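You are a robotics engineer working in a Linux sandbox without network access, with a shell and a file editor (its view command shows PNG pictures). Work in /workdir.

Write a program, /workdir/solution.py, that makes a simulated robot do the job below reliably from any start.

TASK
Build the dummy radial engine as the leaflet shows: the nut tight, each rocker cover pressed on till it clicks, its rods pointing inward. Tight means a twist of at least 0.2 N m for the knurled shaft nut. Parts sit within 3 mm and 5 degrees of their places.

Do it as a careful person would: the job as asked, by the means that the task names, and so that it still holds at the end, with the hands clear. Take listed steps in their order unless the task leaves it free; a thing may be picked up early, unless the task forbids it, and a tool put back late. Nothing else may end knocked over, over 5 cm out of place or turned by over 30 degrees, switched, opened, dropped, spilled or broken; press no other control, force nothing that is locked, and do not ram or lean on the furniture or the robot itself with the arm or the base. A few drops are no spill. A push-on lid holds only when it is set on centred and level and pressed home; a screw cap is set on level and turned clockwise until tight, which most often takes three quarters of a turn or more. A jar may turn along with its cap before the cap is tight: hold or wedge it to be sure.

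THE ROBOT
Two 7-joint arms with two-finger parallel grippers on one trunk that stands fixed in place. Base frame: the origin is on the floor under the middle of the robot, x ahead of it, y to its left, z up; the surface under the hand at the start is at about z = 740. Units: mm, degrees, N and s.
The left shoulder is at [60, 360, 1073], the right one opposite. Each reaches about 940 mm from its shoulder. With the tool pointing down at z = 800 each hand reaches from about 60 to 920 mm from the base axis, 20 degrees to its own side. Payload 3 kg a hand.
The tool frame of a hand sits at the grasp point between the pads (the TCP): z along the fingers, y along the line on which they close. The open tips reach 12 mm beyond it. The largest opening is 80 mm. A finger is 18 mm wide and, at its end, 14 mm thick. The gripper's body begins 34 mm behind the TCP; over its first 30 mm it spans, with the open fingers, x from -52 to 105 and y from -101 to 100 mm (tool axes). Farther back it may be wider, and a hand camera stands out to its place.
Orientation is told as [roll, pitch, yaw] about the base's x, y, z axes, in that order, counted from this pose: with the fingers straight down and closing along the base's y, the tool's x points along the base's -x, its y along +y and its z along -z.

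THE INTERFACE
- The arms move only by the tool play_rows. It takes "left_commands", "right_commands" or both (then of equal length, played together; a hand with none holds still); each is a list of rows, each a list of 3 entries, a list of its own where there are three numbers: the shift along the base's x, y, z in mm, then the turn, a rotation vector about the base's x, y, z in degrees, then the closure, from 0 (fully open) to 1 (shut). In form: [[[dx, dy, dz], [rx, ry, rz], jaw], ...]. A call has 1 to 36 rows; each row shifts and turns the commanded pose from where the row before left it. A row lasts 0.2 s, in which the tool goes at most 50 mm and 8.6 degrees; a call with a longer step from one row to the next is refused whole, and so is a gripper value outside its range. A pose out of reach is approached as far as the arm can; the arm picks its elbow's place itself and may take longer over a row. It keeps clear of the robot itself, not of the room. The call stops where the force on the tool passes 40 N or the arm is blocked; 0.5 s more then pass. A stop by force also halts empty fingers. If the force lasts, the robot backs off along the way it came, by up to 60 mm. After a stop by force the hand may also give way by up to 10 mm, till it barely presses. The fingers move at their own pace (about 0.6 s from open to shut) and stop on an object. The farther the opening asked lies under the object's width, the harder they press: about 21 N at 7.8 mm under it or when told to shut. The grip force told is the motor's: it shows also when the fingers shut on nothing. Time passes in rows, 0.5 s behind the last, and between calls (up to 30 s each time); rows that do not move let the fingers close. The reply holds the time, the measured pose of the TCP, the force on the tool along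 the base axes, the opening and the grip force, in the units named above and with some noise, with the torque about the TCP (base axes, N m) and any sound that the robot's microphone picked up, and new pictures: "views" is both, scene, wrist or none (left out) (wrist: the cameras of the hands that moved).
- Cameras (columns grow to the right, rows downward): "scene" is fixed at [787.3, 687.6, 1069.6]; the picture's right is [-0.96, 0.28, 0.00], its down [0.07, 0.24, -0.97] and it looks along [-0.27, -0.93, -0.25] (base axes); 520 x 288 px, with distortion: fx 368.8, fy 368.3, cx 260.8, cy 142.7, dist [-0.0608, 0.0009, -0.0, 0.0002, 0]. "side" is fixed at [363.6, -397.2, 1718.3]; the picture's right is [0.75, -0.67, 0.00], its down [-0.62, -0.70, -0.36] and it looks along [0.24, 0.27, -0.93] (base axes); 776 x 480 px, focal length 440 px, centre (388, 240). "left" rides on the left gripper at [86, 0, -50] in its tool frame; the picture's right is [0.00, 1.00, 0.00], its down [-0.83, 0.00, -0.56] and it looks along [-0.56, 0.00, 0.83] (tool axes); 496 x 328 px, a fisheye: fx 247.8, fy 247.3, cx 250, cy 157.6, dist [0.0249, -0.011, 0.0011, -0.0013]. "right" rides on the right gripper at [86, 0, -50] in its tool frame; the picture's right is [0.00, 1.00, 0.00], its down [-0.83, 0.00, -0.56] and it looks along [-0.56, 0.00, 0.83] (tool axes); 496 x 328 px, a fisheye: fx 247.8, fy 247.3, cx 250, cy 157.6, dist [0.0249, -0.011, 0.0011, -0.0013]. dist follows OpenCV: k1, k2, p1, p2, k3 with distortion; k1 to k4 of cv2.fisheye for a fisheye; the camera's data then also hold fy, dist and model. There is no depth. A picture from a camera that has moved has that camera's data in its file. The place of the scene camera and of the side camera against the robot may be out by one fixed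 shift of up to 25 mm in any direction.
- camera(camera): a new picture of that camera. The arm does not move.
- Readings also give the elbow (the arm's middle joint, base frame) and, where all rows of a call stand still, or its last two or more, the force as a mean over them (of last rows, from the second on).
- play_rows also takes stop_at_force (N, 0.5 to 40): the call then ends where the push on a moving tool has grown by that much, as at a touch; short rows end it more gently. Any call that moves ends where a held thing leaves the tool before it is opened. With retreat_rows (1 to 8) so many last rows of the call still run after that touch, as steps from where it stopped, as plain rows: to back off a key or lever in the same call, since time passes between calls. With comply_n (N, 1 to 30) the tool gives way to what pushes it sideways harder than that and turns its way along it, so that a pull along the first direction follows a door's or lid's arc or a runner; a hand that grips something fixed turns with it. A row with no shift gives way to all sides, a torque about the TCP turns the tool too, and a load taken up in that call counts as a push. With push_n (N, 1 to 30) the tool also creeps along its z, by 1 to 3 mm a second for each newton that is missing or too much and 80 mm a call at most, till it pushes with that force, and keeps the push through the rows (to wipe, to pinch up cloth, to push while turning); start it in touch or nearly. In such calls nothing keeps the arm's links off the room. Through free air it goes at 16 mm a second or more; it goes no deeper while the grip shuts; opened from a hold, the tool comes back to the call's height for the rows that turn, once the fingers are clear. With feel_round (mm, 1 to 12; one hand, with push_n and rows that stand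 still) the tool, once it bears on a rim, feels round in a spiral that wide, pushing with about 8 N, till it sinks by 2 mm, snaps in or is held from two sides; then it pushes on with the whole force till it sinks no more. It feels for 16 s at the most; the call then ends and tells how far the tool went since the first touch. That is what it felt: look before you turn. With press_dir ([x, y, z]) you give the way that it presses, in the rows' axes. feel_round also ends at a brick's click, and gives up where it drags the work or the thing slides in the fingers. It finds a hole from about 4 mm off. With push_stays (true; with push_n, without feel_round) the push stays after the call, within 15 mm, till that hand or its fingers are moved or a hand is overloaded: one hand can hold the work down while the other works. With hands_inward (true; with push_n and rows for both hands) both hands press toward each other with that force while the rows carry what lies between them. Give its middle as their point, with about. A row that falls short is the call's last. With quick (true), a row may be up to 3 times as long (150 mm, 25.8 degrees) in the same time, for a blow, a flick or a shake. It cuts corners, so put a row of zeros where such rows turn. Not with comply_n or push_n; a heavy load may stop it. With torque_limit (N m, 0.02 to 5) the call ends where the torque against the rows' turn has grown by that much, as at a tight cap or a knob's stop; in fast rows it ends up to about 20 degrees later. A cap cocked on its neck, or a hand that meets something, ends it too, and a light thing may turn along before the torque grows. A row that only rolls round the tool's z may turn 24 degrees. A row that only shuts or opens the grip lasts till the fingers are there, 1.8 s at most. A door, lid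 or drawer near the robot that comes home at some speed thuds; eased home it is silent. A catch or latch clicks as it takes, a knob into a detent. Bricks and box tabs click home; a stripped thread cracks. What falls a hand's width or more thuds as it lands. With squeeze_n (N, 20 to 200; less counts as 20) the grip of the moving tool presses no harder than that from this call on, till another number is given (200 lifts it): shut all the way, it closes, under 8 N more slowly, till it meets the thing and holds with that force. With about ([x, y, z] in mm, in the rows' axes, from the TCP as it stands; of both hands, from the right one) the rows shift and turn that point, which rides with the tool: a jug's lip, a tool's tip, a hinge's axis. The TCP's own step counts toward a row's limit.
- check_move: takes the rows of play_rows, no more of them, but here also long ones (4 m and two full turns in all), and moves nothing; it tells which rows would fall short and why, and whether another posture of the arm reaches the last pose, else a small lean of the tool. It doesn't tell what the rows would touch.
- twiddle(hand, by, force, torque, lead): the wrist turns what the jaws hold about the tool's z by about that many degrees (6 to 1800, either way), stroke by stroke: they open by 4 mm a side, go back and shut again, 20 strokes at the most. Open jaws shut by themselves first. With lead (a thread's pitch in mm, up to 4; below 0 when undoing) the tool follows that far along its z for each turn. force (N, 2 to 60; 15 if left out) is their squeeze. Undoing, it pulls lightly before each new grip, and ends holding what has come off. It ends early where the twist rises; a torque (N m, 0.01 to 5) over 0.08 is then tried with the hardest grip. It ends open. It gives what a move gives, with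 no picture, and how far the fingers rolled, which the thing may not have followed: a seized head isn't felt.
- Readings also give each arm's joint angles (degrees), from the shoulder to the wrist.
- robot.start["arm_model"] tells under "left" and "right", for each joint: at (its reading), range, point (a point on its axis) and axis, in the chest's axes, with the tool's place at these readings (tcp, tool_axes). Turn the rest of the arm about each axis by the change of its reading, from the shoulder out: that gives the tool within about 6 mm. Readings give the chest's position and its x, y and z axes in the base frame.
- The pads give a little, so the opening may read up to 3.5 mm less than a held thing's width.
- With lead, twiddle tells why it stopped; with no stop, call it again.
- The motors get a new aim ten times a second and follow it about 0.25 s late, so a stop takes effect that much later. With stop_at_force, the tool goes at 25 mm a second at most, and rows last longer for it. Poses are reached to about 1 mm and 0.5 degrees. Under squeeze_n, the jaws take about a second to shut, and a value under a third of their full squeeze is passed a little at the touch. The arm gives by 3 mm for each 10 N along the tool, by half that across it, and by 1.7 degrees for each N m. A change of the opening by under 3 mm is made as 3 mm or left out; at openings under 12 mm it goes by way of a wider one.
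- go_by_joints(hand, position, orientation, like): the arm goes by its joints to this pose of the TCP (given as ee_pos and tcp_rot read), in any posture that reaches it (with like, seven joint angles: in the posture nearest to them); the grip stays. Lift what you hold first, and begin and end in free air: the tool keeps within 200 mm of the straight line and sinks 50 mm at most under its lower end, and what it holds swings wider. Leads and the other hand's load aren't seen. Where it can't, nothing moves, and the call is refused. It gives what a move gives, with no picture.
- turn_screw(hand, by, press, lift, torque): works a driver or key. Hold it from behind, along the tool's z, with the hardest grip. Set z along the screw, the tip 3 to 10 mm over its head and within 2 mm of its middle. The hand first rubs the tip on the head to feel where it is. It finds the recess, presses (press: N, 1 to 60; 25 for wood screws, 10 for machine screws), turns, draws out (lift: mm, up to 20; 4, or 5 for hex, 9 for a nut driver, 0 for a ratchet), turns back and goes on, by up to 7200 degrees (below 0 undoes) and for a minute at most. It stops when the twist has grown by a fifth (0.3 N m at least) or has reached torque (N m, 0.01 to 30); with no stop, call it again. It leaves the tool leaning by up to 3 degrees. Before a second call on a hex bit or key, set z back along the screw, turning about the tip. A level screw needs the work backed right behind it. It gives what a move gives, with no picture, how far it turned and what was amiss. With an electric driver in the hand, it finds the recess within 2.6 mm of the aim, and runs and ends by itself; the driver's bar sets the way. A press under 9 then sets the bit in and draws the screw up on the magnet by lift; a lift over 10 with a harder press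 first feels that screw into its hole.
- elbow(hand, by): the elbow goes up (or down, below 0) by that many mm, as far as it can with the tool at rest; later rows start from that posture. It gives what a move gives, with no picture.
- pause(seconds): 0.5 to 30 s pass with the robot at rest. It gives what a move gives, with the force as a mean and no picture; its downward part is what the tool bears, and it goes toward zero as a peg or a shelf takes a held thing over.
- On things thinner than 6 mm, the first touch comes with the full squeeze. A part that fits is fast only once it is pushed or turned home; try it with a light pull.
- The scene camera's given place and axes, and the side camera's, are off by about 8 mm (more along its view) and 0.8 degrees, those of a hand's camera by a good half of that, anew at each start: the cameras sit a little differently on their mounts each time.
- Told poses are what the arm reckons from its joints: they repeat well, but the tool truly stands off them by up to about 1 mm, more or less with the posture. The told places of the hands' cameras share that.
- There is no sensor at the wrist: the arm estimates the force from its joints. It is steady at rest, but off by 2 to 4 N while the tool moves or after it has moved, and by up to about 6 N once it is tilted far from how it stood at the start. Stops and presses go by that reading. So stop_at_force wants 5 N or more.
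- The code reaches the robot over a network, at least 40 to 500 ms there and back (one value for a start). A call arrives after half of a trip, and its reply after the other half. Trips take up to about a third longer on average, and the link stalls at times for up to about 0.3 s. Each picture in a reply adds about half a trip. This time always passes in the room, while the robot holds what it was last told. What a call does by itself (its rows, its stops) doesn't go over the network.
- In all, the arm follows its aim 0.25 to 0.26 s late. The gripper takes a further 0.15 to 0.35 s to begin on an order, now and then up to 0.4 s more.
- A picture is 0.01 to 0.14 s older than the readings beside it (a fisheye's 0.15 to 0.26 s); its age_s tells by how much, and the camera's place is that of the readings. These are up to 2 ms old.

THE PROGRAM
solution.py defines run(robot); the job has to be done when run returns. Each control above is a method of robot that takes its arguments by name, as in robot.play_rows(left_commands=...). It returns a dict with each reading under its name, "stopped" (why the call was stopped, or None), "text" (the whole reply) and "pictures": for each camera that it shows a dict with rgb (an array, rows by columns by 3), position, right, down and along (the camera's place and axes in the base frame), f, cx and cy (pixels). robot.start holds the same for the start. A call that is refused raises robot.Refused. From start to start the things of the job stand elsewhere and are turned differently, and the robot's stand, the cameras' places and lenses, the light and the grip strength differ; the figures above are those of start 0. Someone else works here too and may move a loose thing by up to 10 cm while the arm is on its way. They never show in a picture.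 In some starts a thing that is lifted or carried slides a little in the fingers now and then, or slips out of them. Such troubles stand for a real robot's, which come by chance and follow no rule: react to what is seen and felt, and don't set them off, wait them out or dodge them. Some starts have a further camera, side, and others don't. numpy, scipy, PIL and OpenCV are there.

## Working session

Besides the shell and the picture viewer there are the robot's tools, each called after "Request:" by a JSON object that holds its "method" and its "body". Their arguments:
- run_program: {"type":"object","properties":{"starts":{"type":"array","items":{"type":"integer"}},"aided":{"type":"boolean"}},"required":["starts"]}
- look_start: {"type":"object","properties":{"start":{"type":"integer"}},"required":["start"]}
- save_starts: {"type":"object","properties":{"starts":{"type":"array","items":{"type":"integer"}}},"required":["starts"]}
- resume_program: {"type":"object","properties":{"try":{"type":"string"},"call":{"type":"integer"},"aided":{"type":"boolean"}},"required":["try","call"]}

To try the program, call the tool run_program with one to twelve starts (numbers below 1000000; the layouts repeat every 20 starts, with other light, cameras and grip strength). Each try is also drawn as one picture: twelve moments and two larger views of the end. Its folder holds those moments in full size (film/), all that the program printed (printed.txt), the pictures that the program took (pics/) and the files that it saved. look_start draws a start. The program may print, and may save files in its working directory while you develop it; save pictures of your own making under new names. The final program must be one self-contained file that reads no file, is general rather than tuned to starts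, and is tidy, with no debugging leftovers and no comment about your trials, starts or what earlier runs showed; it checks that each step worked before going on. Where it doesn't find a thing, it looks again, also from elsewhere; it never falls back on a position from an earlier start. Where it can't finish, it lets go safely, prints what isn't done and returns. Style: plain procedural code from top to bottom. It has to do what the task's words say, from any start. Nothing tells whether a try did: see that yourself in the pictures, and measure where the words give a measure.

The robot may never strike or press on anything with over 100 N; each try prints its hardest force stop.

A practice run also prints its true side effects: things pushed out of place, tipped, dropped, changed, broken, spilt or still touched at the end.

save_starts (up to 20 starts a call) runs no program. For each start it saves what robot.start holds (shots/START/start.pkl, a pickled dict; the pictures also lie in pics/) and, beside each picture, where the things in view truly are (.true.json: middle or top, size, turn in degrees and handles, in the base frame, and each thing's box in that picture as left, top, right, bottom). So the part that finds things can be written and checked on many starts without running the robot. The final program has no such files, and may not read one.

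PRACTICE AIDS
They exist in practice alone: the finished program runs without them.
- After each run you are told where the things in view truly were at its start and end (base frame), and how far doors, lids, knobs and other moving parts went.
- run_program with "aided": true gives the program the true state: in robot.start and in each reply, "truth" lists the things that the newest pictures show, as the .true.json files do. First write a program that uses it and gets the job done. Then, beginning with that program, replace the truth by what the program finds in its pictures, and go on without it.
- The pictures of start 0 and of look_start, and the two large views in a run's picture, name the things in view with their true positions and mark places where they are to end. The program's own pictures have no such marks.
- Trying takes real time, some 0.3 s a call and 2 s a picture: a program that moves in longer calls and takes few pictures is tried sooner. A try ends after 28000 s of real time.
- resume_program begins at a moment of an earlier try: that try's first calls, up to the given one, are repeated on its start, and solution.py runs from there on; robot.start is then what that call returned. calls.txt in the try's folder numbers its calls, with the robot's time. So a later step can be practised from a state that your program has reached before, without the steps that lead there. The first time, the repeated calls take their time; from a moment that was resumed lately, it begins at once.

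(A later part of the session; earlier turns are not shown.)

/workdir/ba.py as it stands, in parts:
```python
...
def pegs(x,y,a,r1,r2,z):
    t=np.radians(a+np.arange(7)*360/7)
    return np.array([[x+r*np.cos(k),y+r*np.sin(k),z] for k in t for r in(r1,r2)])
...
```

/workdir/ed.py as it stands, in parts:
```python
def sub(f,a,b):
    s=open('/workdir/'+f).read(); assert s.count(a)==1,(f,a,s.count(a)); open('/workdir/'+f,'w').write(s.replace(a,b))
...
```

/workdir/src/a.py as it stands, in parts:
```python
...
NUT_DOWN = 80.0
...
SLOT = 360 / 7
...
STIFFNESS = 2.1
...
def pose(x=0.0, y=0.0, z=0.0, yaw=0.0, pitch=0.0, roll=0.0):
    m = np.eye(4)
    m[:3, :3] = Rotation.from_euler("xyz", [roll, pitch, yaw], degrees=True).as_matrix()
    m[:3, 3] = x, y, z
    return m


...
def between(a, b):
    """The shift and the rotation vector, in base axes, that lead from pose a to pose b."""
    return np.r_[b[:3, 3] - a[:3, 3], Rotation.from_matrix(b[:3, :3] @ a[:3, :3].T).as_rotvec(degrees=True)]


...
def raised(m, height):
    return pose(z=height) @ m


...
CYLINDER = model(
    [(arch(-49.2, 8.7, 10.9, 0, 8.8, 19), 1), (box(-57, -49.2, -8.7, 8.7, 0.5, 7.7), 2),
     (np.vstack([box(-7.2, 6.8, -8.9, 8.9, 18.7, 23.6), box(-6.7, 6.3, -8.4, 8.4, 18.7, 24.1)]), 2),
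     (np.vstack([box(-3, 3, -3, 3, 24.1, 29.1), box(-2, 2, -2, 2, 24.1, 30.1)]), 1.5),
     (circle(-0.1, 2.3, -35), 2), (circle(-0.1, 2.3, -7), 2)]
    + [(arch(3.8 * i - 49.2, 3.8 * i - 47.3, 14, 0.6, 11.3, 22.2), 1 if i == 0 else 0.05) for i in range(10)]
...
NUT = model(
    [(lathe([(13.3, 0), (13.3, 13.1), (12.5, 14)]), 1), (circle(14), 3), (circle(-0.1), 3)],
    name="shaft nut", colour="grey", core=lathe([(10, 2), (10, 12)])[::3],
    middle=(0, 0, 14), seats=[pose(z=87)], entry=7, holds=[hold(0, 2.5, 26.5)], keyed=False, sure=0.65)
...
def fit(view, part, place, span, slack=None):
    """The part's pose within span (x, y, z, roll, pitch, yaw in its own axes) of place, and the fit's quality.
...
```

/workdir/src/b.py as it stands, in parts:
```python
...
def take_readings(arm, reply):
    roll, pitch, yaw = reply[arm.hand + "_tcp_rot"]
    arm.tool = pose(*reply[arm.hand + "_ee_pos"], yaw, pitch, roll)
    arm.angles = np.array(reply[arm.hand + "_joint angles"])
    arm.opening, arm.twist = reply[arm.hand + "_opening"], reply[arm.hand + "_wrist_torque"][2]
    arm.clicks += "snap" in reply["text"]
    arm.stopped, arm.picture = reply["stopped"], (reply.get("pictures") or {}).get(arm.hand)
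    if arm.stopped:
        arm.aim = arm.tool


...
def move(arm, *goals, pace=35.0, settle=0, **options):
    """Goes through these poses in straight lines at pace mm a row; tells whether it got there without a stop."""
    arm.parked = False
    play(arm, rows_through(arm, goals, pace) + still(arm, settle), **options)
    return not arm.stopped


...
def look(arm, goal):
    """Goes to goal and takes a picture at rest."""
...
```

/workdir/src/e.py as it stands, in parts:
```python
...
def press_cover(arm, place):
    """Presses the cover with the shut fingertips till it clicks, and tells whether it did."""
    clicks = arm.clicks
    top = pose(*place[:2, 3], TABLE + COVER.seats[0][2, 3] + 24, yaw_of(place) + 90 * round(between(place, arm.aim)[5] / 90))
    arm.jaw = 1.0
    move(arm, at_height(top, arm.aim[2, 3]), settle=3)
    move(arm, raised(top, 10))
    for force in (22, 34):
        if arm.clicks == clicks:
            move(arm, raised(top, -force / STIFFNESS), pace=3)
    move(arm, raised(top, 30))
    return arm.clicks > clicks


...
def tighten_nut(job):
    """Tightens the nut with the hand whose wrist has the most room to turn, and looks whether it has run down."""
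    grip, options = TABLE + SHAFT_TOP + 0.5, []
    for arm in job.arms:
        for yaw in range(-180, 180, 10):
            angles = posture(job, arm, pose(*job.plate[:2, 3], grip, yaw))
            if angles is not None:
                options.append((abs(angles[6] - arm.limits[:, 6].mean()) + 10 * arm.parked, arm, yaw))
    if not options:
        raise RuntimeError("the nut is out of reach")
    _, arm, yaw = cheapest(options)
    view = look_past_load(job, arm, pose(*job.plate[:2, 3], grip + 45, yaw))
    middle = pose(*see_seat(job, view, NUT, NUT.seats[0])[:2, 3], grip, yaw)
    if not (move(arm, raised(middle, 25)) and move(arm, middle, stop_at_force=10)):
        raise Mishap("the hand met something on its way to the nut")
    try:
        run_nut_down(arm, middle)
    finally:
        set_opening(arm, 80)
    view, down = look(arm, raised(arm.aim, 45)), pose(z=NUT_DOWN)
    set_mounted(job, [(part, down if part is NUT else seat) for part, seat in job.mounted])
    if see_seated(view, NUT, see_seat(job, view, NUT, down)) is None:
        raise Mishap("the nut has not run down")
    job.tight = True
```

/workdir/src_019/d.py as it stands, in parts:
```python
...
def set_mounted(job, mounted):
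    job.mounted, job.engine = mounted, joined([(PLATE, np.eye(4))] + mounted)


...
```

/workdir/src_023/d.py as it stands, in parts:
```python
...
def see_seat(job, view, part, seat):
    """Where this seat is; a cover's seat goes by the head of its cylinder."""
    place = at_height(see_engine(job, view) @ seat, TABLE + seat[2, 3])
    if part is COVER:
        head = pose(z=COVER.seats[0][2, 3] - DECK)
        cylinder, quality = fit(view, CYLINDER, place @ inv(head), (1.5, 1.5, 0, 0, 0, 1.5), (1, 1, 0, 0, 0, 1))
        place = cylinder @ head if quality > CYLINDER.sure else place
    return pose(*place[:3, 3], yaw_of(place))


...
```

View /workdir/v/m1.png

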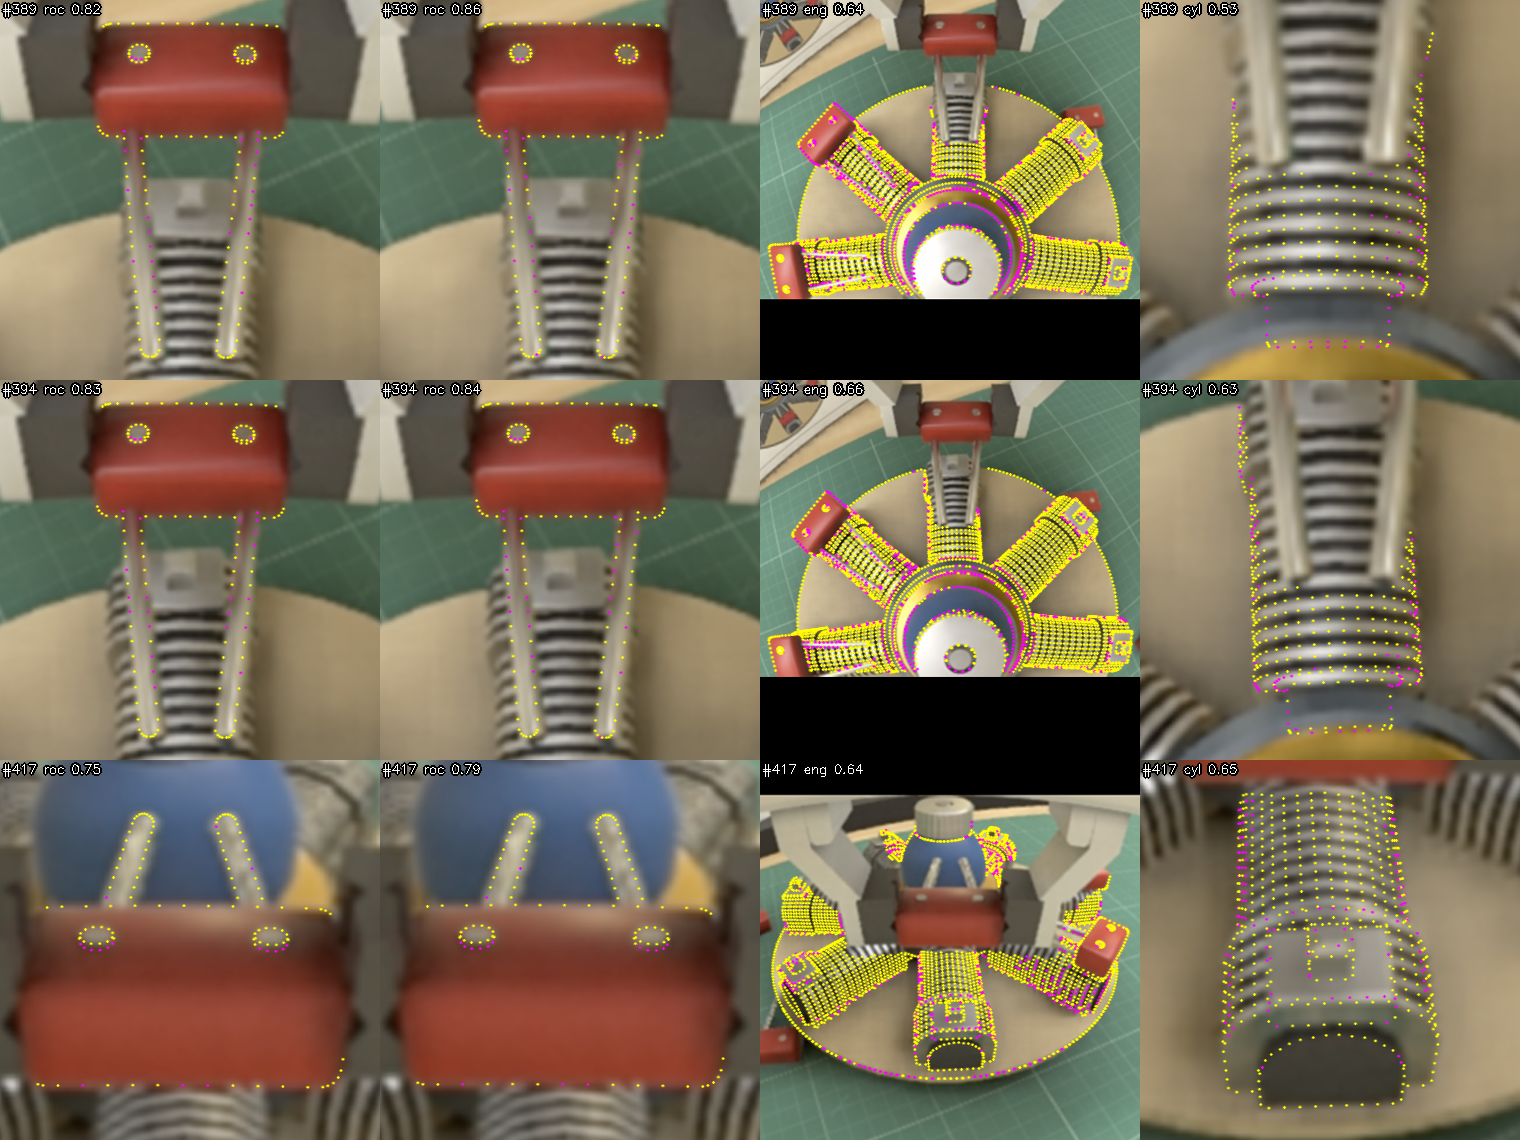

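```bash
cd /workdir && export OMP_NUM_THREADS=1 OPENBLAS_NUM_THREADS=1 && python3 - <<'E'
from ed import *
sub('src/d.py','''    """Where this seat is; a cover's seat goes by the head of its cylinder."""''','''    """Where this seat is; a cover's seat goes by its cylinder, as far as that has play on its pegs."""''')
sub('src/d.py','''        place = cylinder @ head if quality > CYLINDER.sure else place
''','''        if quality > CYLINDER.sure and np.hypot(*between(place, cylinder @ head)[:2]) < 1.1:
            place = cylinder @ head
''')
sub('src/e.py','''    view, down = look(arm, raised(arm.aim, 45)), pose(z=NUT_DOWN)
    set_mounted(job, [(part, down if part is NUT else seat) for part, seat in job.mounted])
''','''    view, down = look(arm, raised(arm.aim, 45)), pose(z=NUT_DOWN)
    set_mounted(job, [(part, down if part is NUT else seat) for part, seat in job.mounted])
    job.plate = fit(view, job.engine, job.plate, (7, 7, 0, 0, 0, SLOT / 2))[0]  # it may have turned along
''')
sub('src/e.py','''    move(arm, raised(top, 10))
    for force in (22, 34):
        if arm.clicks == clicks:
            move(arm, raised(top, -force / STIFFNESS), pace=3)
''','''    move(arm, raised(top, 10))
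    move(arm, raised(top, -18 / STIFFNESS), pace=3)
    for _ in range(2):
        if arm.clicks == clicks and arm.push < 28:
            move(arm, raised(arm.aim, max(arm.push - 32, -15) / (1.5 * STIFFNESS)), pace=3)
''')
sub('src/b.py','''    arm.opening, arm.twist = reply[arm.hand + "_opening"], reply[arm.hand + "_wrist_torque"][2]
''','''    arm.opening = reply[arm.hand + "_opening"]
    arm.push, arm.twist = reply[arm.hand + "_force"][2], reply[arm.hand + "_wrist_torque"][2]
''')
E
python3 mk.py; sed -n 1,215p src/a.py
```

```text
"""Builds the dummy radial engine with the two hand cameras.

Poses are 4x4 matrices in the base frame (mm, degrees). A hand's pose is the identity where its fingers point
straight down and close along y; its camera then lies toward -x. A part's origin is on its underside.
"""
from itertools import chain

import cv2
import numpy as np
from scipy.ndimage import gaussian_filter
from scipy.optimize import least_squares
from scipy.spatial import ConvexHull
from scipy.spatial.transform import Rotation

HANDS = ("left", "right")
TABLE = 740.0
CRUISE = TABLE + 175
DECK = 20.0
SHAFT_TOP = 94.0
NUT_DOWN = 80.0
TIGHT = 0.2
PALM = 34.0
SLOT = 360 / 7
SPARE_OPENING = 14.0
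STIFFNESS = 2.1
MOST_SETBACKS = 7
PARKING = {1: (300, 540, TABLE + 400), -1: (300, -350, TABLE + 400)}


class Record:
    """A plain bundle of named values."""

    def __init__(self, **values):
        self.__dict__.update(values)


class Mishap(Exception):
    """A step did not go as planned; the bench has to be looked over again."""


# Geometry

def pose(x=0.0, y=0.0, z=0.0, yaw=0.0, pitch=0.0, roll=0.0):
    m = np.eye(4)
    m[:3, :3] = Rotation.from_euler("xyz", [roll, pitch, yaw], degrees=True).as_matrix()
    m[:3, 3] = x, y, z
    return m


def nudge(step):
    """The pose made of a shift and a rotation vector."""
    m = np.eye(4)
    m[:3, :3] = cv2.Rodrigues(np.radians(np.asarray(step[3:], float)))[0]
    m[:3, 3] = step[:3]
    return m


def inv(m):
    return np.linalg.inv(m)


def apply(m, points):
    return np.asarray(points, float) @ m[:3, :3].T + m[:3, 3]


def between(a, b):
    """The shift and the rotation vector, in base axes, that lead from pose a to pose b."""
    return np.r_[b[:3, 3] - a[:3, 3], Rotation.from_matrix(b[:3, :3] @ a[:3, :3].T).as_rotvec(degrees=True)]


def apart(a, b):
    return np.linalg.norm(a[:3, 3] - b[:3, 3])


def alike(a, b, tolerance):
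    return np.abs(between(a, b)).max() < tolerance


def yaw_of(m):
    return np.degrees(np.arctan2(m[1, 0], m[0, 0]))


def tilt_of(m):
    return np.degrees(np.arccos(np.clip(m[2, 2], -1, 1)))


def raised(m, height):
    return pose(z=height) @ m


def at_height(m, z):
    return raised(m, z - m[2, 3])


def lattice(*axes):
    return np.stack(np.meshgrid(*axes, indexing="ij"), -1).reshape(-1, len(axes))


def box(x0, x1, y0, y1, z0, z1):
    return np.array([[x, y, z] for x in (x0, x1) for y in (y0, y1) for z in (z0, z1)], float)


def lathe(profile, x=0.0, y=0.0):
    n = int(np.clip(2 * max(r for r, _ in profile), 12, 64))
    a = np.arange(n) * 2 * np.pi / n
    grow = 2 / (1 + np.cos(np.pi / n))
    return np.vstack([np.c_[x + grow * r * np.cos(a), y + grow * r * np.sin(a), np.full(n, z)] for r, z in profile])


def arch(x0, x1, half, z0, z1, z2):
    a = np.radians([0, 30, 60, 90])
    side = [(half, z0)] + list(zip(half * np.cos(a), z1 + (z2 - z1) * np.sin(a)))
    return np.array([[x, s * y, z] for x in (x0, x1) for s in (-1, 1) for y, z in side])


def rounded(points, radius):
    ball = [pose(yaw=a, pitch=b)[:3, 0] for a in range(0, 360, 30) for b in range(-90, 91, 30)]
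    return (np.asarray(points, float)[:, None] + radius * np.array(ball)).reshape(-1, 3)


def model(pieces, **facts):
    """Edge samples and faces of a body made of convex pieces, each given as (corner points, weight of its edges)."""
    rows, solids = [], []
    for index, (points, weight) in enumerate(pieces):
        points = np.unique(np.round(points, 6), axis=0)
        hull = ConvexHull(points)
        faces = hull.equations
        solids.append(np.unique(np.round(faces, 4), axis=0))
        for i, (corners, neighbours) in enumerate(zip(hull.simplices, hull.neighbors)):
            for k, j in enumerate(neighbours):
                if j > i and faces[i, :3] @ faces[j, :3] < 0.9999:
                    a, b = points[np.delete(corners, k)]
                    length = np.linalg.norm(b - a)
                    count = int(length / 2.5) + 1
                    for s in (np.arange(count) + 0.5) / count:
                        rows.append([*(a + s * (b - a)), *(b - a) / length, *faces[i, :3], *faces[j, :3],
                                     weight * length / count, index])
    rows = np.array(rows)
    cloud = rows[np.unique(np.round(rows[:, :3] / 3), axis=0, return_index=True)[1], :3]
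    return Record(point=rows[:, :3], tangent=rows[:, 3:6], left=rows[:, 6:9], right=rows[:, 9:12], weight=rows[:, 12],
                  owner=rows[:, 13].astype(int), solids=solids, cloud=cloud, **facts)


def joined(members, keyed=True):
    """One model of several (model, pose) pairs that hide each other."""
    first = np.cumsum([0] + [len(part.solids) for part, _ in members])
    whole = {name: np.vstack([getattr(part, name) @ at[:3, :3].T for part, at in members])
             for name in ("tangent", "left", "right")}
    whole.update({name: np.vstack([apply(at, getattr(part, name)) for part, at in members]) for name in ("point", "cloud")})
    return Record(weight=np.concatenate([part.weight for part, _ in members]),
                  owner=np.concatenate([part.owner + k for (part, _), k in zip(members, first)]),
                  solids=[faces @ inv(at) for part, at in members for faces in part.solids], keyed=keyed, **whole)


def circle(z, radius=4.15, x=0.0):
    return lathe([(radius, z), (radius, z + 0.05)], x)


def hold(x, low, width, yaw=0.0, pitch=0.0, cost=0.0):
    """A way to take a part: the pads over its point x, the fingertips at the height low, width between them."""
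    lean = np.radians(abs(pitch))
    grasp = pose(x, 0, low + 6 * np.cos(lean) + 9 * np.sin(lean), yaw) @ pose(pitch=pitch) @ pose(z=6)
    return Record(grasp=grasp, width=width, opening=width + SPARE_OPENING, cost=cost + abs(pitch) / 5)


def keyed_holds(x, low, width):
    return [hold(x, low + rise, width, yaw, pitch, cost=rise + (yaw == 0))
            for yaw, pitch, rise in ((180, 0, 0), (180, 0, 3), (180, 12, 0), (0, 15, 0), (0, 15, 3), (0, 32, -2))]


# The kit. core: points inside a part's coloured body; middle: where its colour or bore shows from above; seats: its
# places on the plate; entry: how far above its seat it meets its pegs, stud, boss or shaft; holds: the ways to carry
# it to its seat; keyed: whether its turn about the upright matters; sure: the least quality of a fit that counts.

SPOKES = [pose(yaw=k * SLOT) for k in range(7)]
RIM = model([(circle(DECK, 100), 0.5)], keyed=False)
HUB = model(
    [(lathe([(29, DECK), (29, 28)]), 0.5), (lathe([(4, 28), (4, SHAFT_TOP)]), 0.5)]
    + [(apply(spoke, lathe([(2, DECK), (2, DECK + 6)], r)), 3) for spoke in SPOKES for r in (52, 80)], colour="grey")
PLATE = joined([(RIM, np.eye(4)), (HUB, np.eye(4))])
CYLINDER = model(
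    [(arch(-49.2, 8.7, 10.9, 0, 8.8, 19), 1), (box(-57, -49.2, -8.7, 8.7, 0.5, 7.7), 2),
     (np.vstack([box(-7.2, 6.8, -8.9, 8.9, 18.7, 23.6), box(-6.7, 6.3, -8.4, 8.4, 18.7, 24.1)]), 2),
     (np.vstack([box(-3, 3, -3, 3, 24.1, 29.1), box(-2, 2, -2, 2, 24.1, 30.1)]), 1.5),
     (circle(-0.1, 2.3, -35), 2), (circle(-0.1, 2.3, -7), 2)]
    + [(arch(3.8 * i - 49.2, 3.8 * i - 47.3, 14, 0.6, 11.3, 22.2), 1 if i == 0 else 0.05) for i in range(10)]
    + [(arch(3.8 * i - 49.2, 3.8 * i - 47.3, 15.9, 0.6, 12.9, 23.7), 1 if i == 14 else 0.05) for i in range(10, 15)],
    name="cylinder", colour="grey", core=np.vstack([box(-45, 5, -8, 8, 3, 16), box(-28, -12, -9, 9, 3, 16)]),
    middle=(-21, 0, 14), seats=[spoke @ pose(87, 0, DECK) for spoke in SPOKES], entry=6,
    holds=keyed_holds(-21, 4, 28), keyed=True, sure=0.45)
CRANKCASE = model(
    [(lathe([(37, 0), (37, 9), (33, 14)]), 1), (lathe([(20, 14), (20, 27), (19, 28)]), 1),
     (circle(28), 6), (circle(-0.1), 6)],
    name="crankcase front", colour="grey", core=np.vstack([lathe([(33, 4)])[::6], lathe([(16, 22)])[::6]]),
    middle=(0, 0, 28), seats=[pose(z=28)], entry=66, holds=[hold(0, 16.5, 40)], keyed=False, sure=0.55)
RING = model(
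    [(lathe([(29.5, 0), (29.5, 8), (28.6, 9)]), 1), (circle(9, 20.45), 2)],
    name="ignition ring", colour="yellow", core=lathe([(25, 3), (25, 6)])[::7],
    middle=(0, 0, 6), seats=[pose(z=42)], entry=14, holds=[hold(0, 2, 59)], keyed=False, sure=0.55)
HOUSING = model(
    [(lathe([(22, 0), (22, 4), (21, 10), (18.5, 16.5), (15.8, 21), (13.1, 24)]), 1),
     (circle(24), 4), (circle(-0.1), 4)],
    name="gear housing", colour="blue", core=lathe([(18, 3), (11, 20)])[::5],
    middle=(0, 0, 12), seats=[pose(z=56)], entry=38, holds=[hold(0, 2, 44)], keyed=False, sure=0.6)
NUT = model(
    [(lathe([(13.3, 0), (13.3, 13.1), (12.5, 14)]), 1), (circle(14), 3), (circle(-0.1), 3)],
    name="shaft nut", colour="grey", core=lathe([(10, 2), (10, 12)])[::3],
    middle=(0, 0, 14), seats=[pose(z=87)], entry=7, holds=[hold(0, 2.5, 26.5)], keyed=False, sure=0.65)
COVER = model(
    [(rounded(box(-6, 6, -13, 13, 2, 10), 2), 1), (box(-3.2, 3.2, -3.2, 3.2, -0.1, -0.05), 2)]
    + [(lathe([(1.55, 12), (1.55, 12.7)], 0, y), 3) for y in (-8, 8)]
    + [(rounded([[-8, 9.3 * side, 2.5], [-43.5, 5.2 * side, 2.5]], 1.35), 0.4) for side in (-1, 1)],
    name="rocker cover", colour="red", core=box(-5, 5, -12, 12, 3, 9),
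    middle=(0, 0, 7), seats=[spoke @ pose(87, 0, DECK + 24.3) for spoke in SPOKES], entry=4,
    holds=keyed_holds(0, 2, 30) + [hold(0, 5.5, 16, yaw, cost=6) for yaw in (90, 270)], keyed=True, sure=0.6)
```

Request:
{"method": "run_program", "body": {"starts": [123,125,126,127,128,129,130,132]}}

```text
start 123: the program ran to its end; ended at 1614 s after 712 calls; force stops 0; side effects: none; picture: runs/026_start123/film.png
truly, at the start (base frame, mm): engine backplate middle [608.0, -133.0, 787.0], turned -99.0 degrees; finned cylinder middle [433.0, -116.0, 755.0], turned -15.0 degrees; finned cylinder middle [543.0, 26.0, 755.0], turned 1.0 degrees; finned cylinder middle [455.0, 30.0, 755.0], turned -3.0 degrees; finned cylinder middle [584.0, 86.0, 755.0], turned 7.0 degrees; finned cylinder middle [448.0, 114.0, 755.0], turned -3.0 degrees; finned cylinder middle [649.0, 154.0, 755.0], turned -4.0 degrees; finned cylinder middle [504.0, 224.0, 755.0], turned -20.0 degrees; crankcase front middle [673.0, 74.0, 754.0], turned -90.0 degrees; ignition ring middle [661.0, -525.0, 744.0], turned 5.0 degrees; gear housing middle [679.0, 223.0, 752.0], turned 41.0 degrees; rocker cover middle [442.0, -247.0, 746.0], turned -9.0 degrees; rocker cover middle [613.0, -284.0, 746.0], turned 4.0 degrees; rocker cover middle [422.0, -316.0, 746.0], turned 31.0 degrees; rocker cover middle [511.0, -301.0, 746.0], turned -3.0 degrees; rocker cover middle [452.0, -396.0, 746.0], turned -5.0 degrees
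truly, at the end (base frame, mm): engine backplate middle [608.0, -134.0, 787.0], turned -99.0 degrees; finned cylinder middle [656.0, -92.0, 775.0], turned 42.0 degrees; finned cylinder middle [639.0, -189.0, 775.0], turned -61.0 degrees; finned cylinder middle [671.0, -144.0, 775.0], turned -9.0 degrees; finned cylinder middle [557.0, -98.0, 775.0], turned 145.0 degrees; finned cylinder middle [605.0, -71.0, 775.0], turned 93.0 degrees; finned cylinder middle [584.0, -192.0, 775.0], turned -113.0 degrees; finned cylinder middle [548.0, -152.0, 775.0], turned -163.0 degrees; crankcase front middle [608.0, -134.0, 782.0], turned 54.0 degrees; ignition ring middle [609.0, -133.0, 786.0], turned -120.0 degrees; gear housing middle [609.0, -134.0, 808.0], turned -91.0 degrees; rocker cover middle [604.0, -65.0, 790.0], turned 93.0 degrees; rocker cover middle [582.0, -198.0, 790.0], turned -112.0 degrees; rocker cover middle [553.0, -95.0, 790.0], turned 145.0 degrees; rocker cover middle [642.0, -194.0, 790.0], turned -61.0 degrees; rocker cover middle [660.0, -88.0, 790.0], turned 42.0 degrees
#70 Looking again: the cylinder slipped out of the fingers
#222 Looking again: the fingers did not close well on a cylinder
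#381 Looking again: the gear housing slipped out of the fingers
#587 The nut took a twist of 0.32 N m.
#712 The engine is built.

start 125: the program ran to its end; ended at 1144 s after 543 calls; force stops 0; side effects: none; picture: runs/026_start125/film.png
truly, at the start (base frame, mm): engine backplate middle [563.0, -87.0, 787.0], turned -90.0 degrees; finned cylinder middle [395.0, 6.0, 755.0], turned 19.0 degrees; finned cylinder middle [409.0, -58.0, 755.0], turned -5.0 degrees; finned cylinder middle [396.0, 109.0, 755.0], turned 3.0 degrees; finned cylinder middle [573.0, 95.0, 755.0], turned 2.0 degrees; finned cylinder middle [369.0, 165.0, 755.0], turned -3.0 degrees; finned cylinder middle [462.0, 170.0, 755.0], turned -11.0 degrees; finned cylinder middle [395.0, 242.0, 755.0], turned 22.0 degrees; crankcase front middle [724.0, 125.0, 754.0], turned 156.0 degrees; ignition ring middle [357.0, -135.0, 744.0], turned -85.0 degrees; gear housing middle [581.0, 240.0, 752.0], turned 120.0 degrees; rocker cover middle [355.0, -221.0, 746.0], turned -29.0 degrees; rocker cover middle [585.0, -265.0, 746.0], turned -12.0 degrees; rocker cover middle [381.0, -289.0, 746.0], turned 22.0 degrees; rocker cover middle [508.0, -276.0, 746.0], turned -24.0 degrees; rocker cover middle [399.0, -349.0, 746.0], turned 0.0 degrees
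truly, at the end (base frame, mm): engine backplate middle [562.0, -86.0, 787.0], turned -90.0 degrees; finned cylinder middle [506.0, -59.0, 775.0], turned 155.0 degrees; finned cylinder middle [602.0, -135.0, 775.0], turned -52.0 degrees; finned cylinder middle [505.0, -113.0, 775.0], turned -154.0 degrees; finned cylinder middle [601.0, -36.0, 775.0], turned 52.0 degrees; finned cylinder middle [549.0, -147.0, 775.0], turned -103.0 degrees; finned cylinder middle [625.0, -85.0, 775.0], turned 0.0 degrees; finned cylinder middle [548.0, -25.0, 775.0], turned 103.0 degrees; crankcase front middle [562.0, -86.0, 782.0], turned 30.0 degrees; ignition ring middle [563.0, -86.0, 786.0], turned -124.0 degrees; gear housing middle [562.0, -85.0, 808.0], turned 7.0 degrees; rocker cover middle [547.0, -152.0, 790.0], turned -103.0 degrees; rocker cover middle [605.0, -139.0, 790.0], turned -51.0 degrees; rocker cover middle [631.0, -85.0, 790.0], turned 0.0 degrees; rocker cover middle [501.0, -57.0, 790.0], turned 155.0 degrees; rocker cover middle [604.0, -32.0, 790.0], turned 52.0 degrees
#371 The nut took a twist of 0.24 N m.
#380 Looking again: the fingers did not close well on a rocker cover
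#543 The engine is built.

start 126: the program ran to its end; ended at 952 s after 463 calls; force stops 0; side effects: none; picture: runs/026_start126/film.png
truly, at the start (base frame, mm): engine backplate middle [493.0, -72.0, 787.0], turned -93.0 degrees; finned cylinder middle [368.0, 75.0, 755.0], turned -2.0 degrees; finned cylinder middle [517.0, 75.0, 755.0], turned -4.0 degrees; finned cylinder middle [383.0, 128.0, 755.0], turned 4.0 degrees; finned cylinder middle [488.0, 131.0, 755.0], turned 11.0 degrees; finned cylinder middle [396.0, 191.0, 755.0], turned 19.0 degrees; finned cylinder middle [484.0, 203.0, 755.0], turned 17.0 degrees; finned cylinder middle [405.0, 269.0, 755.0], turned 10.0 degrees; crankcase front middle [617.0, 119.0, 754.0], turned -86.0 degrees; ignition ring middle [612.0, -339.0, 744.0], turned -23.0 degrees; gear housing middle [577.0, 248.0, 752.0], turned -9.0 degrees; rocker cover middle [343.0, -230.0, 746.0], turned -7.0 degrees; rocker cover middle [525.0, -219.0, 746.0], turned -27.0 degrees; rocker cover middle [420.0, -287.0, 746.0], turned 15.0 degrees; rocker cover middle [503.0, -284.0, 746.0], turned -7.0 degrees; rocker cover middle [415.0, -350.0, 746.0], turned -3.0 degrees
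truly, at the end (base frame, mm): engine backplate middle [494.0, -72.0, 787.0], turned -92.0 degrees; finned cylinder middle [437.0, -96.0, 775.0], turned -156.0 degrees; finned cylinder middle [439.0, -42.0, 775.0], turned 152.0 degrees; finned cylinder middle [478.0, -132.0, 775.0], turned -105.0 degrees; finned cylinder middle [483.0, -9.0, 775.0], turned 100.0 degrees; finned cylinder middle [532.0, -122.0, 775.0], turned -54.0 degrees; finned cylinder middle [557.0, -74.0, 775.0], turned -2.0 degrees; finned cylinder middle [535.0, -24.0, 775.0], turned 50.0 degrees; crankcase front middle [495.0, -71.0, 782.0], turned -38.0 degrees; ignition ring middle [494.0, -71.0, 786.0], turned 26.0 degrees; gear housing middle [495.0, -71.0, 808.0], turned 143.0 degrees; rocker cover middle [539.0, -19.0, 790.0], turned 48.0 degrees; rocker cover middle [476.0, -137.0, 790.0], turned -104.0 degrees; rocker cover middle [482.0, -4.0, 790.0], turned 100.0 degrees; rocker cover middle [535.0, -127.0, 790.0], turned -54.0 degrees; rocker cover middle [563.0, -74.0, 790.0], turned -2.0 degrees
#353 The nut took a twist of 0.24 N m.
#463 The engine is built.

start 127: the program ran to its end; ended at 978 s after 495 calls; force stops 1, the hardest at 40 N; side effects: none; picture: runs/026_start127/film.png
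truly, at the start (base frame, mm): engine backplate middle [509.0, -134.0, 787.0], turned -91.0 degrees; finned cylinder middle [375.0, 8.0, 755.0], turned 19.0 degrees; finned cylinder middle [494.0, 12.0, 755.0], turned -13.0 degrees; finned cylinder middle [388.0, 74.0, 755.0], turned 0.0 degrees; finned cylinder middle [511.0, 77.0, 755.0], turned 22.0 degrees; finned cylinder middle [500.0, 219.0, 755.0], turned 21.0 degrees; finned cylinder middle [414.0, 134.0, 755.0], turned -20.0 degrees; finned cylinder middle [366.0, 207.0, 755.0], turned 16.0 degrees; crankcase front middle [611.0, 208.0, 754.0], turned -108.0 degrees; ignition ring middle [351.0, -195.0, 744.0], turned 147.0 degrees; gear housing middle [612.0, 59.0, 752.0], turned -161.0 degrees; rocker cover middle [368.0, -284.0, 746.0], turned -27.0 degrees; rocker cover middle [485.0, -285.0, 746.0], turned 10.0 degrees; rocker cover middle [395.0, -342.0, 746.0], turned 3.0 degrees; rocker cover middle [568.0, -320.0, 746.0], turned -3.0 degrees; rocker cover middle [404.0, -402.0, 746.0], turned 5.0 degrees
truly, at the end (base frame, mm): engine backplate middle [510.0, -135.0, 787.0], turned -100.0 degrees; finned cylinder middle [572.0, -145.0, 775.0], turned -9.0 degrees; finned cylinder middle [449.0, -152.0, 775.0], turned -164.0 degrees; finned cylinder middle [505.0, -72.0, 775.0], turned 93.0 degrees; finned cylinder middle [486.0, -193.0, 775.0], turned -112.0 degrees; finned cylinder middle [458.0, -98.0, 775.0], turned 144.0 degrees; finned cylinder middle [540.0, -190.0, 775.0], turned -61.0 degrees; finned cylinder middle [557.0, -92.0, 775.0], turned 42.0 degrees; crankcase front middle [510.0, -134.0, 782.0], turned -66.0 degrees; ignition ring middle [510.0, -134.0, 786.0], turned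 -171.0 degrees; gear housing middle [510.0, -134.0, 808.0], turned -120.0 degrees; rocker cover middle [505.0, -66.0, 790.0], turned 93.0 degrees; rocker cover middle [444.0, -153.0, 790.0], turned -164.0 degrees; rocker cover middle [561.0, -89.0, 790.0], turned 42.0 degrees; rocker cover middle [484.0, -198.0, 790.0], turned -112.0 degrees; rocker cover middle [577.0, -146.0, 790.0], turned -9.0 degrees
#81 Looking again: the fingers did not close well on a cylinder
#394 The nut took a twist of 0.42 N m.
#495 The engine is built.

start 128: the program ran to its end; ended at 1536 s after 629 calls; force stops 0; side effects: none; picture: runs/026_start128/film.png
truly, at the start (base frame, mm): engine backplate middle [651.0, -91.0, 787.0], turned -89.0 degrees; finned cylinder middle [471.0, 43.0, 755.0], turned -23.0 degrees; finned cylinder middle [603.0, 57.0, 755.0], turned 8.0 degrees; finned cylinder middle [474.0, 131.0, 755.0], turned 8.0 degrees; finned cylinder middle [574.0, 115.0, 755.0], turned 2.0 degrees; finned cylinder middle [495.0, 192.0, 755.0], turned 2.0 degrees; finned cylinder middle [678.0, 192.0, 755.0], turned 9.0 degrees; finned cylinder middle [507.0, 257.0, 755.0], turned 31.0 degrees; crankcase front middle [635.0, 277.0, 754.0], turned 79.0 degrees; ignition ring middle [485.0, -53.0, 744.0], turned 6.0 degrees; gear housing middle [800.0, 199.0, 752.0], turned 73.0 degrees; rocker cover middle [500.0, -143.0, 746.0], turned -16.0 degrees; rocker cover middle [700.0, -232.0, 746.0], turned 7.0 degrees; rocker cover middle [477.0, -267.0, 746.0], turned -9.0 degrees; rocker cover middle [707.0, -311.0, 746.0], turned -40.0 degrees; rocker cover middle [574.0, -239.0, 746.0], turned -4.0 degrees
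truly, at the end (base frame, mm): engine backplate middle [651.0, -91.0, 787.0], turned -89.0 degrees; finned cylinder middle [689.0, -41.0, 775.0], turned 51.0 degrees; finned cylinder middle [595.0, -119.0, 775.0], turned -154.0 degrees; finned cylinder middle [636.0, -30.0, 775.0], turned 103.0 degrees; finned cylinder middle [638.0, -153.0, 775.0], turned -101.0 degrees; finned cylinder middle [594.0, -65.0, 775.0], turned 155.0 degrees; finned cylinder middle [714.0, -90.0, 775.0], turned 2.0 degrees; finned cylinder middle [691.0, -140.0, 775.0], turned -50.0 degrees; crankcase front middle [651.0, -91.0, 782.0], turned 130.0 degrees; ignition ring middle [651.0, -92.0, 786.0], turned 58.0 degrees; gear housing middle [651.0, -91.0, 808.0], turned -116.0 degrees; rocker cover middle [637.0, -158.0, 790.0], turned -102.0 degrees; rocker cover middle [590.0, -121.0, 790.0], turned -153.0 degrees; rocker cover middle [720.0, -89.0, 790.0], turned 0.0 degrees; rocker cover middle [635.0, -25.0, 790.0], turned 103.0 degrees; rocker cover middle [589.0, -63.0, 790.0], turned 154.0 degrees
#122 Looking again: the cylinder slipped out of the fingers
#181 Looking again: the fingers did not close well on a cylinder
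#468 The nut took a twist of 0.25 N m.
#563 Looking again: the rocker cover slipped out of the fingers
#629 The engine is built.

start 129: the program ran to its end; ended at 912 s after 427 calls; force stops 0; side effects: none; picture: runs/026_start129/film.png
truly, at the start (base frame, mm): engine backplate middle [529.0, -125.0, 787.0], turned -89.0 degrees; finned cylinder middle [360.0, -4.0, 755.0], turned -12.0 degrees; finned cylinder middle [483.0, 14.0, 755.0], turned -4.0 degrees; finned cylinder middle [380.0, 70.0, 755.0], turned -3.0 degrees; finned cylinder middle [517.0, 88.0, 755.0], turned -6.0 degrees; finned cylinder middle [361.0, 142.0, 755.0], turned -12.0 degrees; finned cylinder middle [500.0, 168.0, 755.0], turned 10.0 degrees; finned cylinder middle [362.0, 225.0, 755.0], turned 5.0 degrees; crankcase front middle [628.0, 55.0, 754.0], turned -65.0 degrees; ignition ring middle [633.0, -453.0, 744.0], turned 147.0 degrees; gear housing middle [579.0, 236.0, 752.0], turned 139.0 degrees; rocker cover middle [366.0, -183.0, 746.0], turned -25.0 degrees; rocker cover middle [449.0, -263.0, 746.0], turned 8.0 degrees; rocker cover middle [378.0, -328.0, 746.0], turned -3.0 degrees; rocker cover middle [534.0, -286.0, 746.0], turned -32.0 degrees; rocker cover middle [498.0, -459.0, 746.0], turned -16.0 degrees
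truly, at the end (base frame, mm): engine backplate middle [530.0, -125.0, 787.0], turned -90.0 degrees; finned cylinder middle [593.0, -125.0, 775.0], turned 0.0 degrees; finned cylinder middle [473.0, -152.0, 775.0], turned -155.0 degrees; finned cylinder middle [515.0, -186.0, 775.0], turned -104.0 degrees; finned cylinder middle [569.0, -76.0, 775.0], turned 51.0 degrees; finned cylinder middle [473.0, -97.0, 775.0], turned 155.0 degrees; finned cylinder middle [569.0, -174.0, 775.0], turned -52.0 degrees; finned cylinder middle [516.0, -63.0, 775.0], turned 102.0 degrees; crankcase front middle [529.0, -125.0, 782.0], turned -66.0 degrees; ignition ring middle [530.0, -124.0, 786.0], turned 146.0 degrees; gear housing middle [529.0, -125.0, 808.0], turned 32.0 degrees; rocker cover middle [572.0, -178.0, 790.0], turned -52.0 degrees; rocker cover middle [513.0, -192.0, 790.0], turned -103.0 degrees; rocker cover middle [573.0, -71.0, 790.0], turned 51.0 degrees; rocker cover middle [468.0, -95.0, 790.0], turned 155.0 degrees; rocker cover middle [515.0, -58.0, 790.0], turned 102.0 degrees
#315 The nut took a twist of 0.46 N m.
#427 The engine is built.

start 130: the program ran to its end; ended at 1203 s after 520 calls; force stops 0; side effects: none; picture: runs/026_start130/film.png
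truly, at the start (base frame, mm): engine backplate middle [660.0, -82.0, 787.0], turned -89.0 degrees; finned cylinder middle [474.0, 64.0, 755.0], turned -13.0 degrees; finned cylinder middle [480.0, -13.0, 755.0], turned -30.0 degrees; finned cylinder middle [471.0, 142.0, 755.0], turned 2.0 degrees; finned cylinder middle [573.0, 80.0, 755.0], turned 16.0 degrees; finned cylinder middle [595.0, 269.0, 755.0], turned 1.0 degrees; finned cylinder middle [559.0, 165.0, 755.0], turned -8.0 degrees; finned cylinder middle [498.0, 286.0, 755.0], turned -11.0 degrees; crankcase front middle [717.0, 100.0, 754.0], turned 25.0 degrees; ignition ring middle [689.0, -263.0, 744.0], turned -160.0 degrees; gear housing middle [741.0, 200.0, 752.0], turned -177.0 degrees; rocker cover middle [478.0, -178.0, 746.0], turned -28.0 degrees; rocker cover middle [572.0, -221.0, 746.0], turned 11.0 degrees; rocker cover middle [498.0, -278.0, 746.0], turned -5.0 degrees; rocker cover middle [584.0, -294.0, 746.0], turned -13.0 degrees; rocker cover middle [500.0, -328.0, 746.0], turned -2.0 degrees
truly, at the end (base frame, mm): engine backplate middle [660.0, -82.0, 787.0], turned -90.0 degrees; finned cylinder middle [700.0, -33.0, 775.0], turned 51.0 degrees; finned cylinder middle [724.0, -82.0, 775.0], turned -1.0 degrees; finned cylinder middle [700.0, -131.0, 775.0], turned -53.0 degrees; finned cylinder middle [647.0, -20.0, 775.0], turned 102.0 degrees; finned cylinder middle [603.0, -109.0, 775.0], turned -154.0 degrees; finned cylinder middle [646.0, -143.0, 775.0], turned -104.0 degrees; finned cylinder middle [604.0, -54.0, 775.0], turned 154.0 degrees; crankcase front middle [660.0, -81.0, 782.0], turned -27.0 degrees; ignition ring middle [660.0, -80.0, 786.0], turned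 87.0 degrees; gear housing middle [661.0, -81.0, 808.0], turned 129.0 degrees; rocker cover middle [704.0, -29.0, 790.0], turned 52.0 degrees; rocker cover middle [598.0, -111.0, 790.0], turned -155.0 degrees; rocker cover middle [599.0, -51.0, 790.0], turned 154.0 degrees; rocker cover middle [729.0, -82.0, 790.0], turned -1.0 degrees; rocker cover middle [644.0, -148.0, 790.0], turned -103.0 degrees
#346 The nut took a twist of 0.28 N m.
#370 Looking again: the fingers did not close well on a rocker cover
#520 The engine is built.

start 132: the program ran to its end; ended at 1035 s after 509 calls; force stops 0; side effects: none; picture: runs/026_start132/film.png
truly, at the start (base frame, mm): engine backplate middle [517.0, -126.0, 787.0], turned -92.0 degrees; finned cylinder middle [359.0, -75.0, 755.0], turned 3.0 degrees; finned cylinder middle [438.0, 22.0, 755.0], turned -11.0 degrees; finned cylinder middle [323.0, 58.0, 755.0], turned -18.0 degrees; finned cylinder middle [421.0, 78.0, 755.0], turned 3.0 degrees; finned cylinder middle [321.0, 130.0, 755.0], turned 19.0 degrees; finned cylinder middle [441.0, 175.0, 755.0], turned -15.0 degrees; finned cylinder middle [328.0, 225.0, 755.0], turned 0.0 degrees; crankcase front middle [562.0, 78.0, 754.0], turned 153.0 degrees; ignition ring middle [590.0, -443.0, 744.0], turned -115.0 degrees; gear housing middle [533.0, 200.0, 752.0], turned 133.0 degrees; rocker cover middle [360.0, -205.0, 746.0], turned -5.0 degrees; rocker cover middle [368.0, -270.0, 746.0], turned -10.0 degrees; rocker cover middle [443.0, -272.0, 746.0], turned 20.0 degrees; rocker cover middle [576.0, -315.0, 746.0], turned 16.0 degrees; rocker cover middle [363.0, -391.0, 746.0], turned -6.0 degrees
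truly, at the end (base frame, mm): engine backplate middle [518.0, -127.0, 787.0], turned -92.0 degrees; finned cylinder middle [559.0, -79.0, 775.0], turned 50.0 degrees; finned cylinder middle [501.0, -187.0, 775.0], turned -105.0 degrees; finned cylinder middle [581.0, -129.0, 775.0], turned -3.0 degrees; finned cylinder middle [460.0, -152.0, 775.0], turned -156.0 degrees; finned cylinder middle [505.0, -65.0, 775.0], turned 100.0 degrees; finned cylinder middle [462.0, -98.0, 775.0], turned 152.0 degrees; finned cylinder middle [556.0, -177.0, 775.0], turned -54.0 degrees; crankcase front middle [518.0, -126.0, 782.0], turned -153.0 degrees; ignition ring middle [517.0, -125.0, 786.0], turned -66.0 degrees; gear housing middle [518.0, -126.0, 808.0], turned -58.0 degrees; rocker cover middle [505.0, -59.0, 790.0], turned 102.0 degrees; rocker cover middle [559.0, -182.0, 790.0], turned -53.0 degrees; rocker cover middle [500.0, -193.0, 790.0], turned -105.0 degrees; rocker cover middle [455.0, -154.0, 790.0], turned -156.0 degrees; rocker cover middle [562.0, -74.0, 790.0], turned 49.0 degrees
#160 Looking again: the crankcase front slipped out of the fingers
#392 The nut took a twist of 0.30 N m.
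#509 The engine is built.
```

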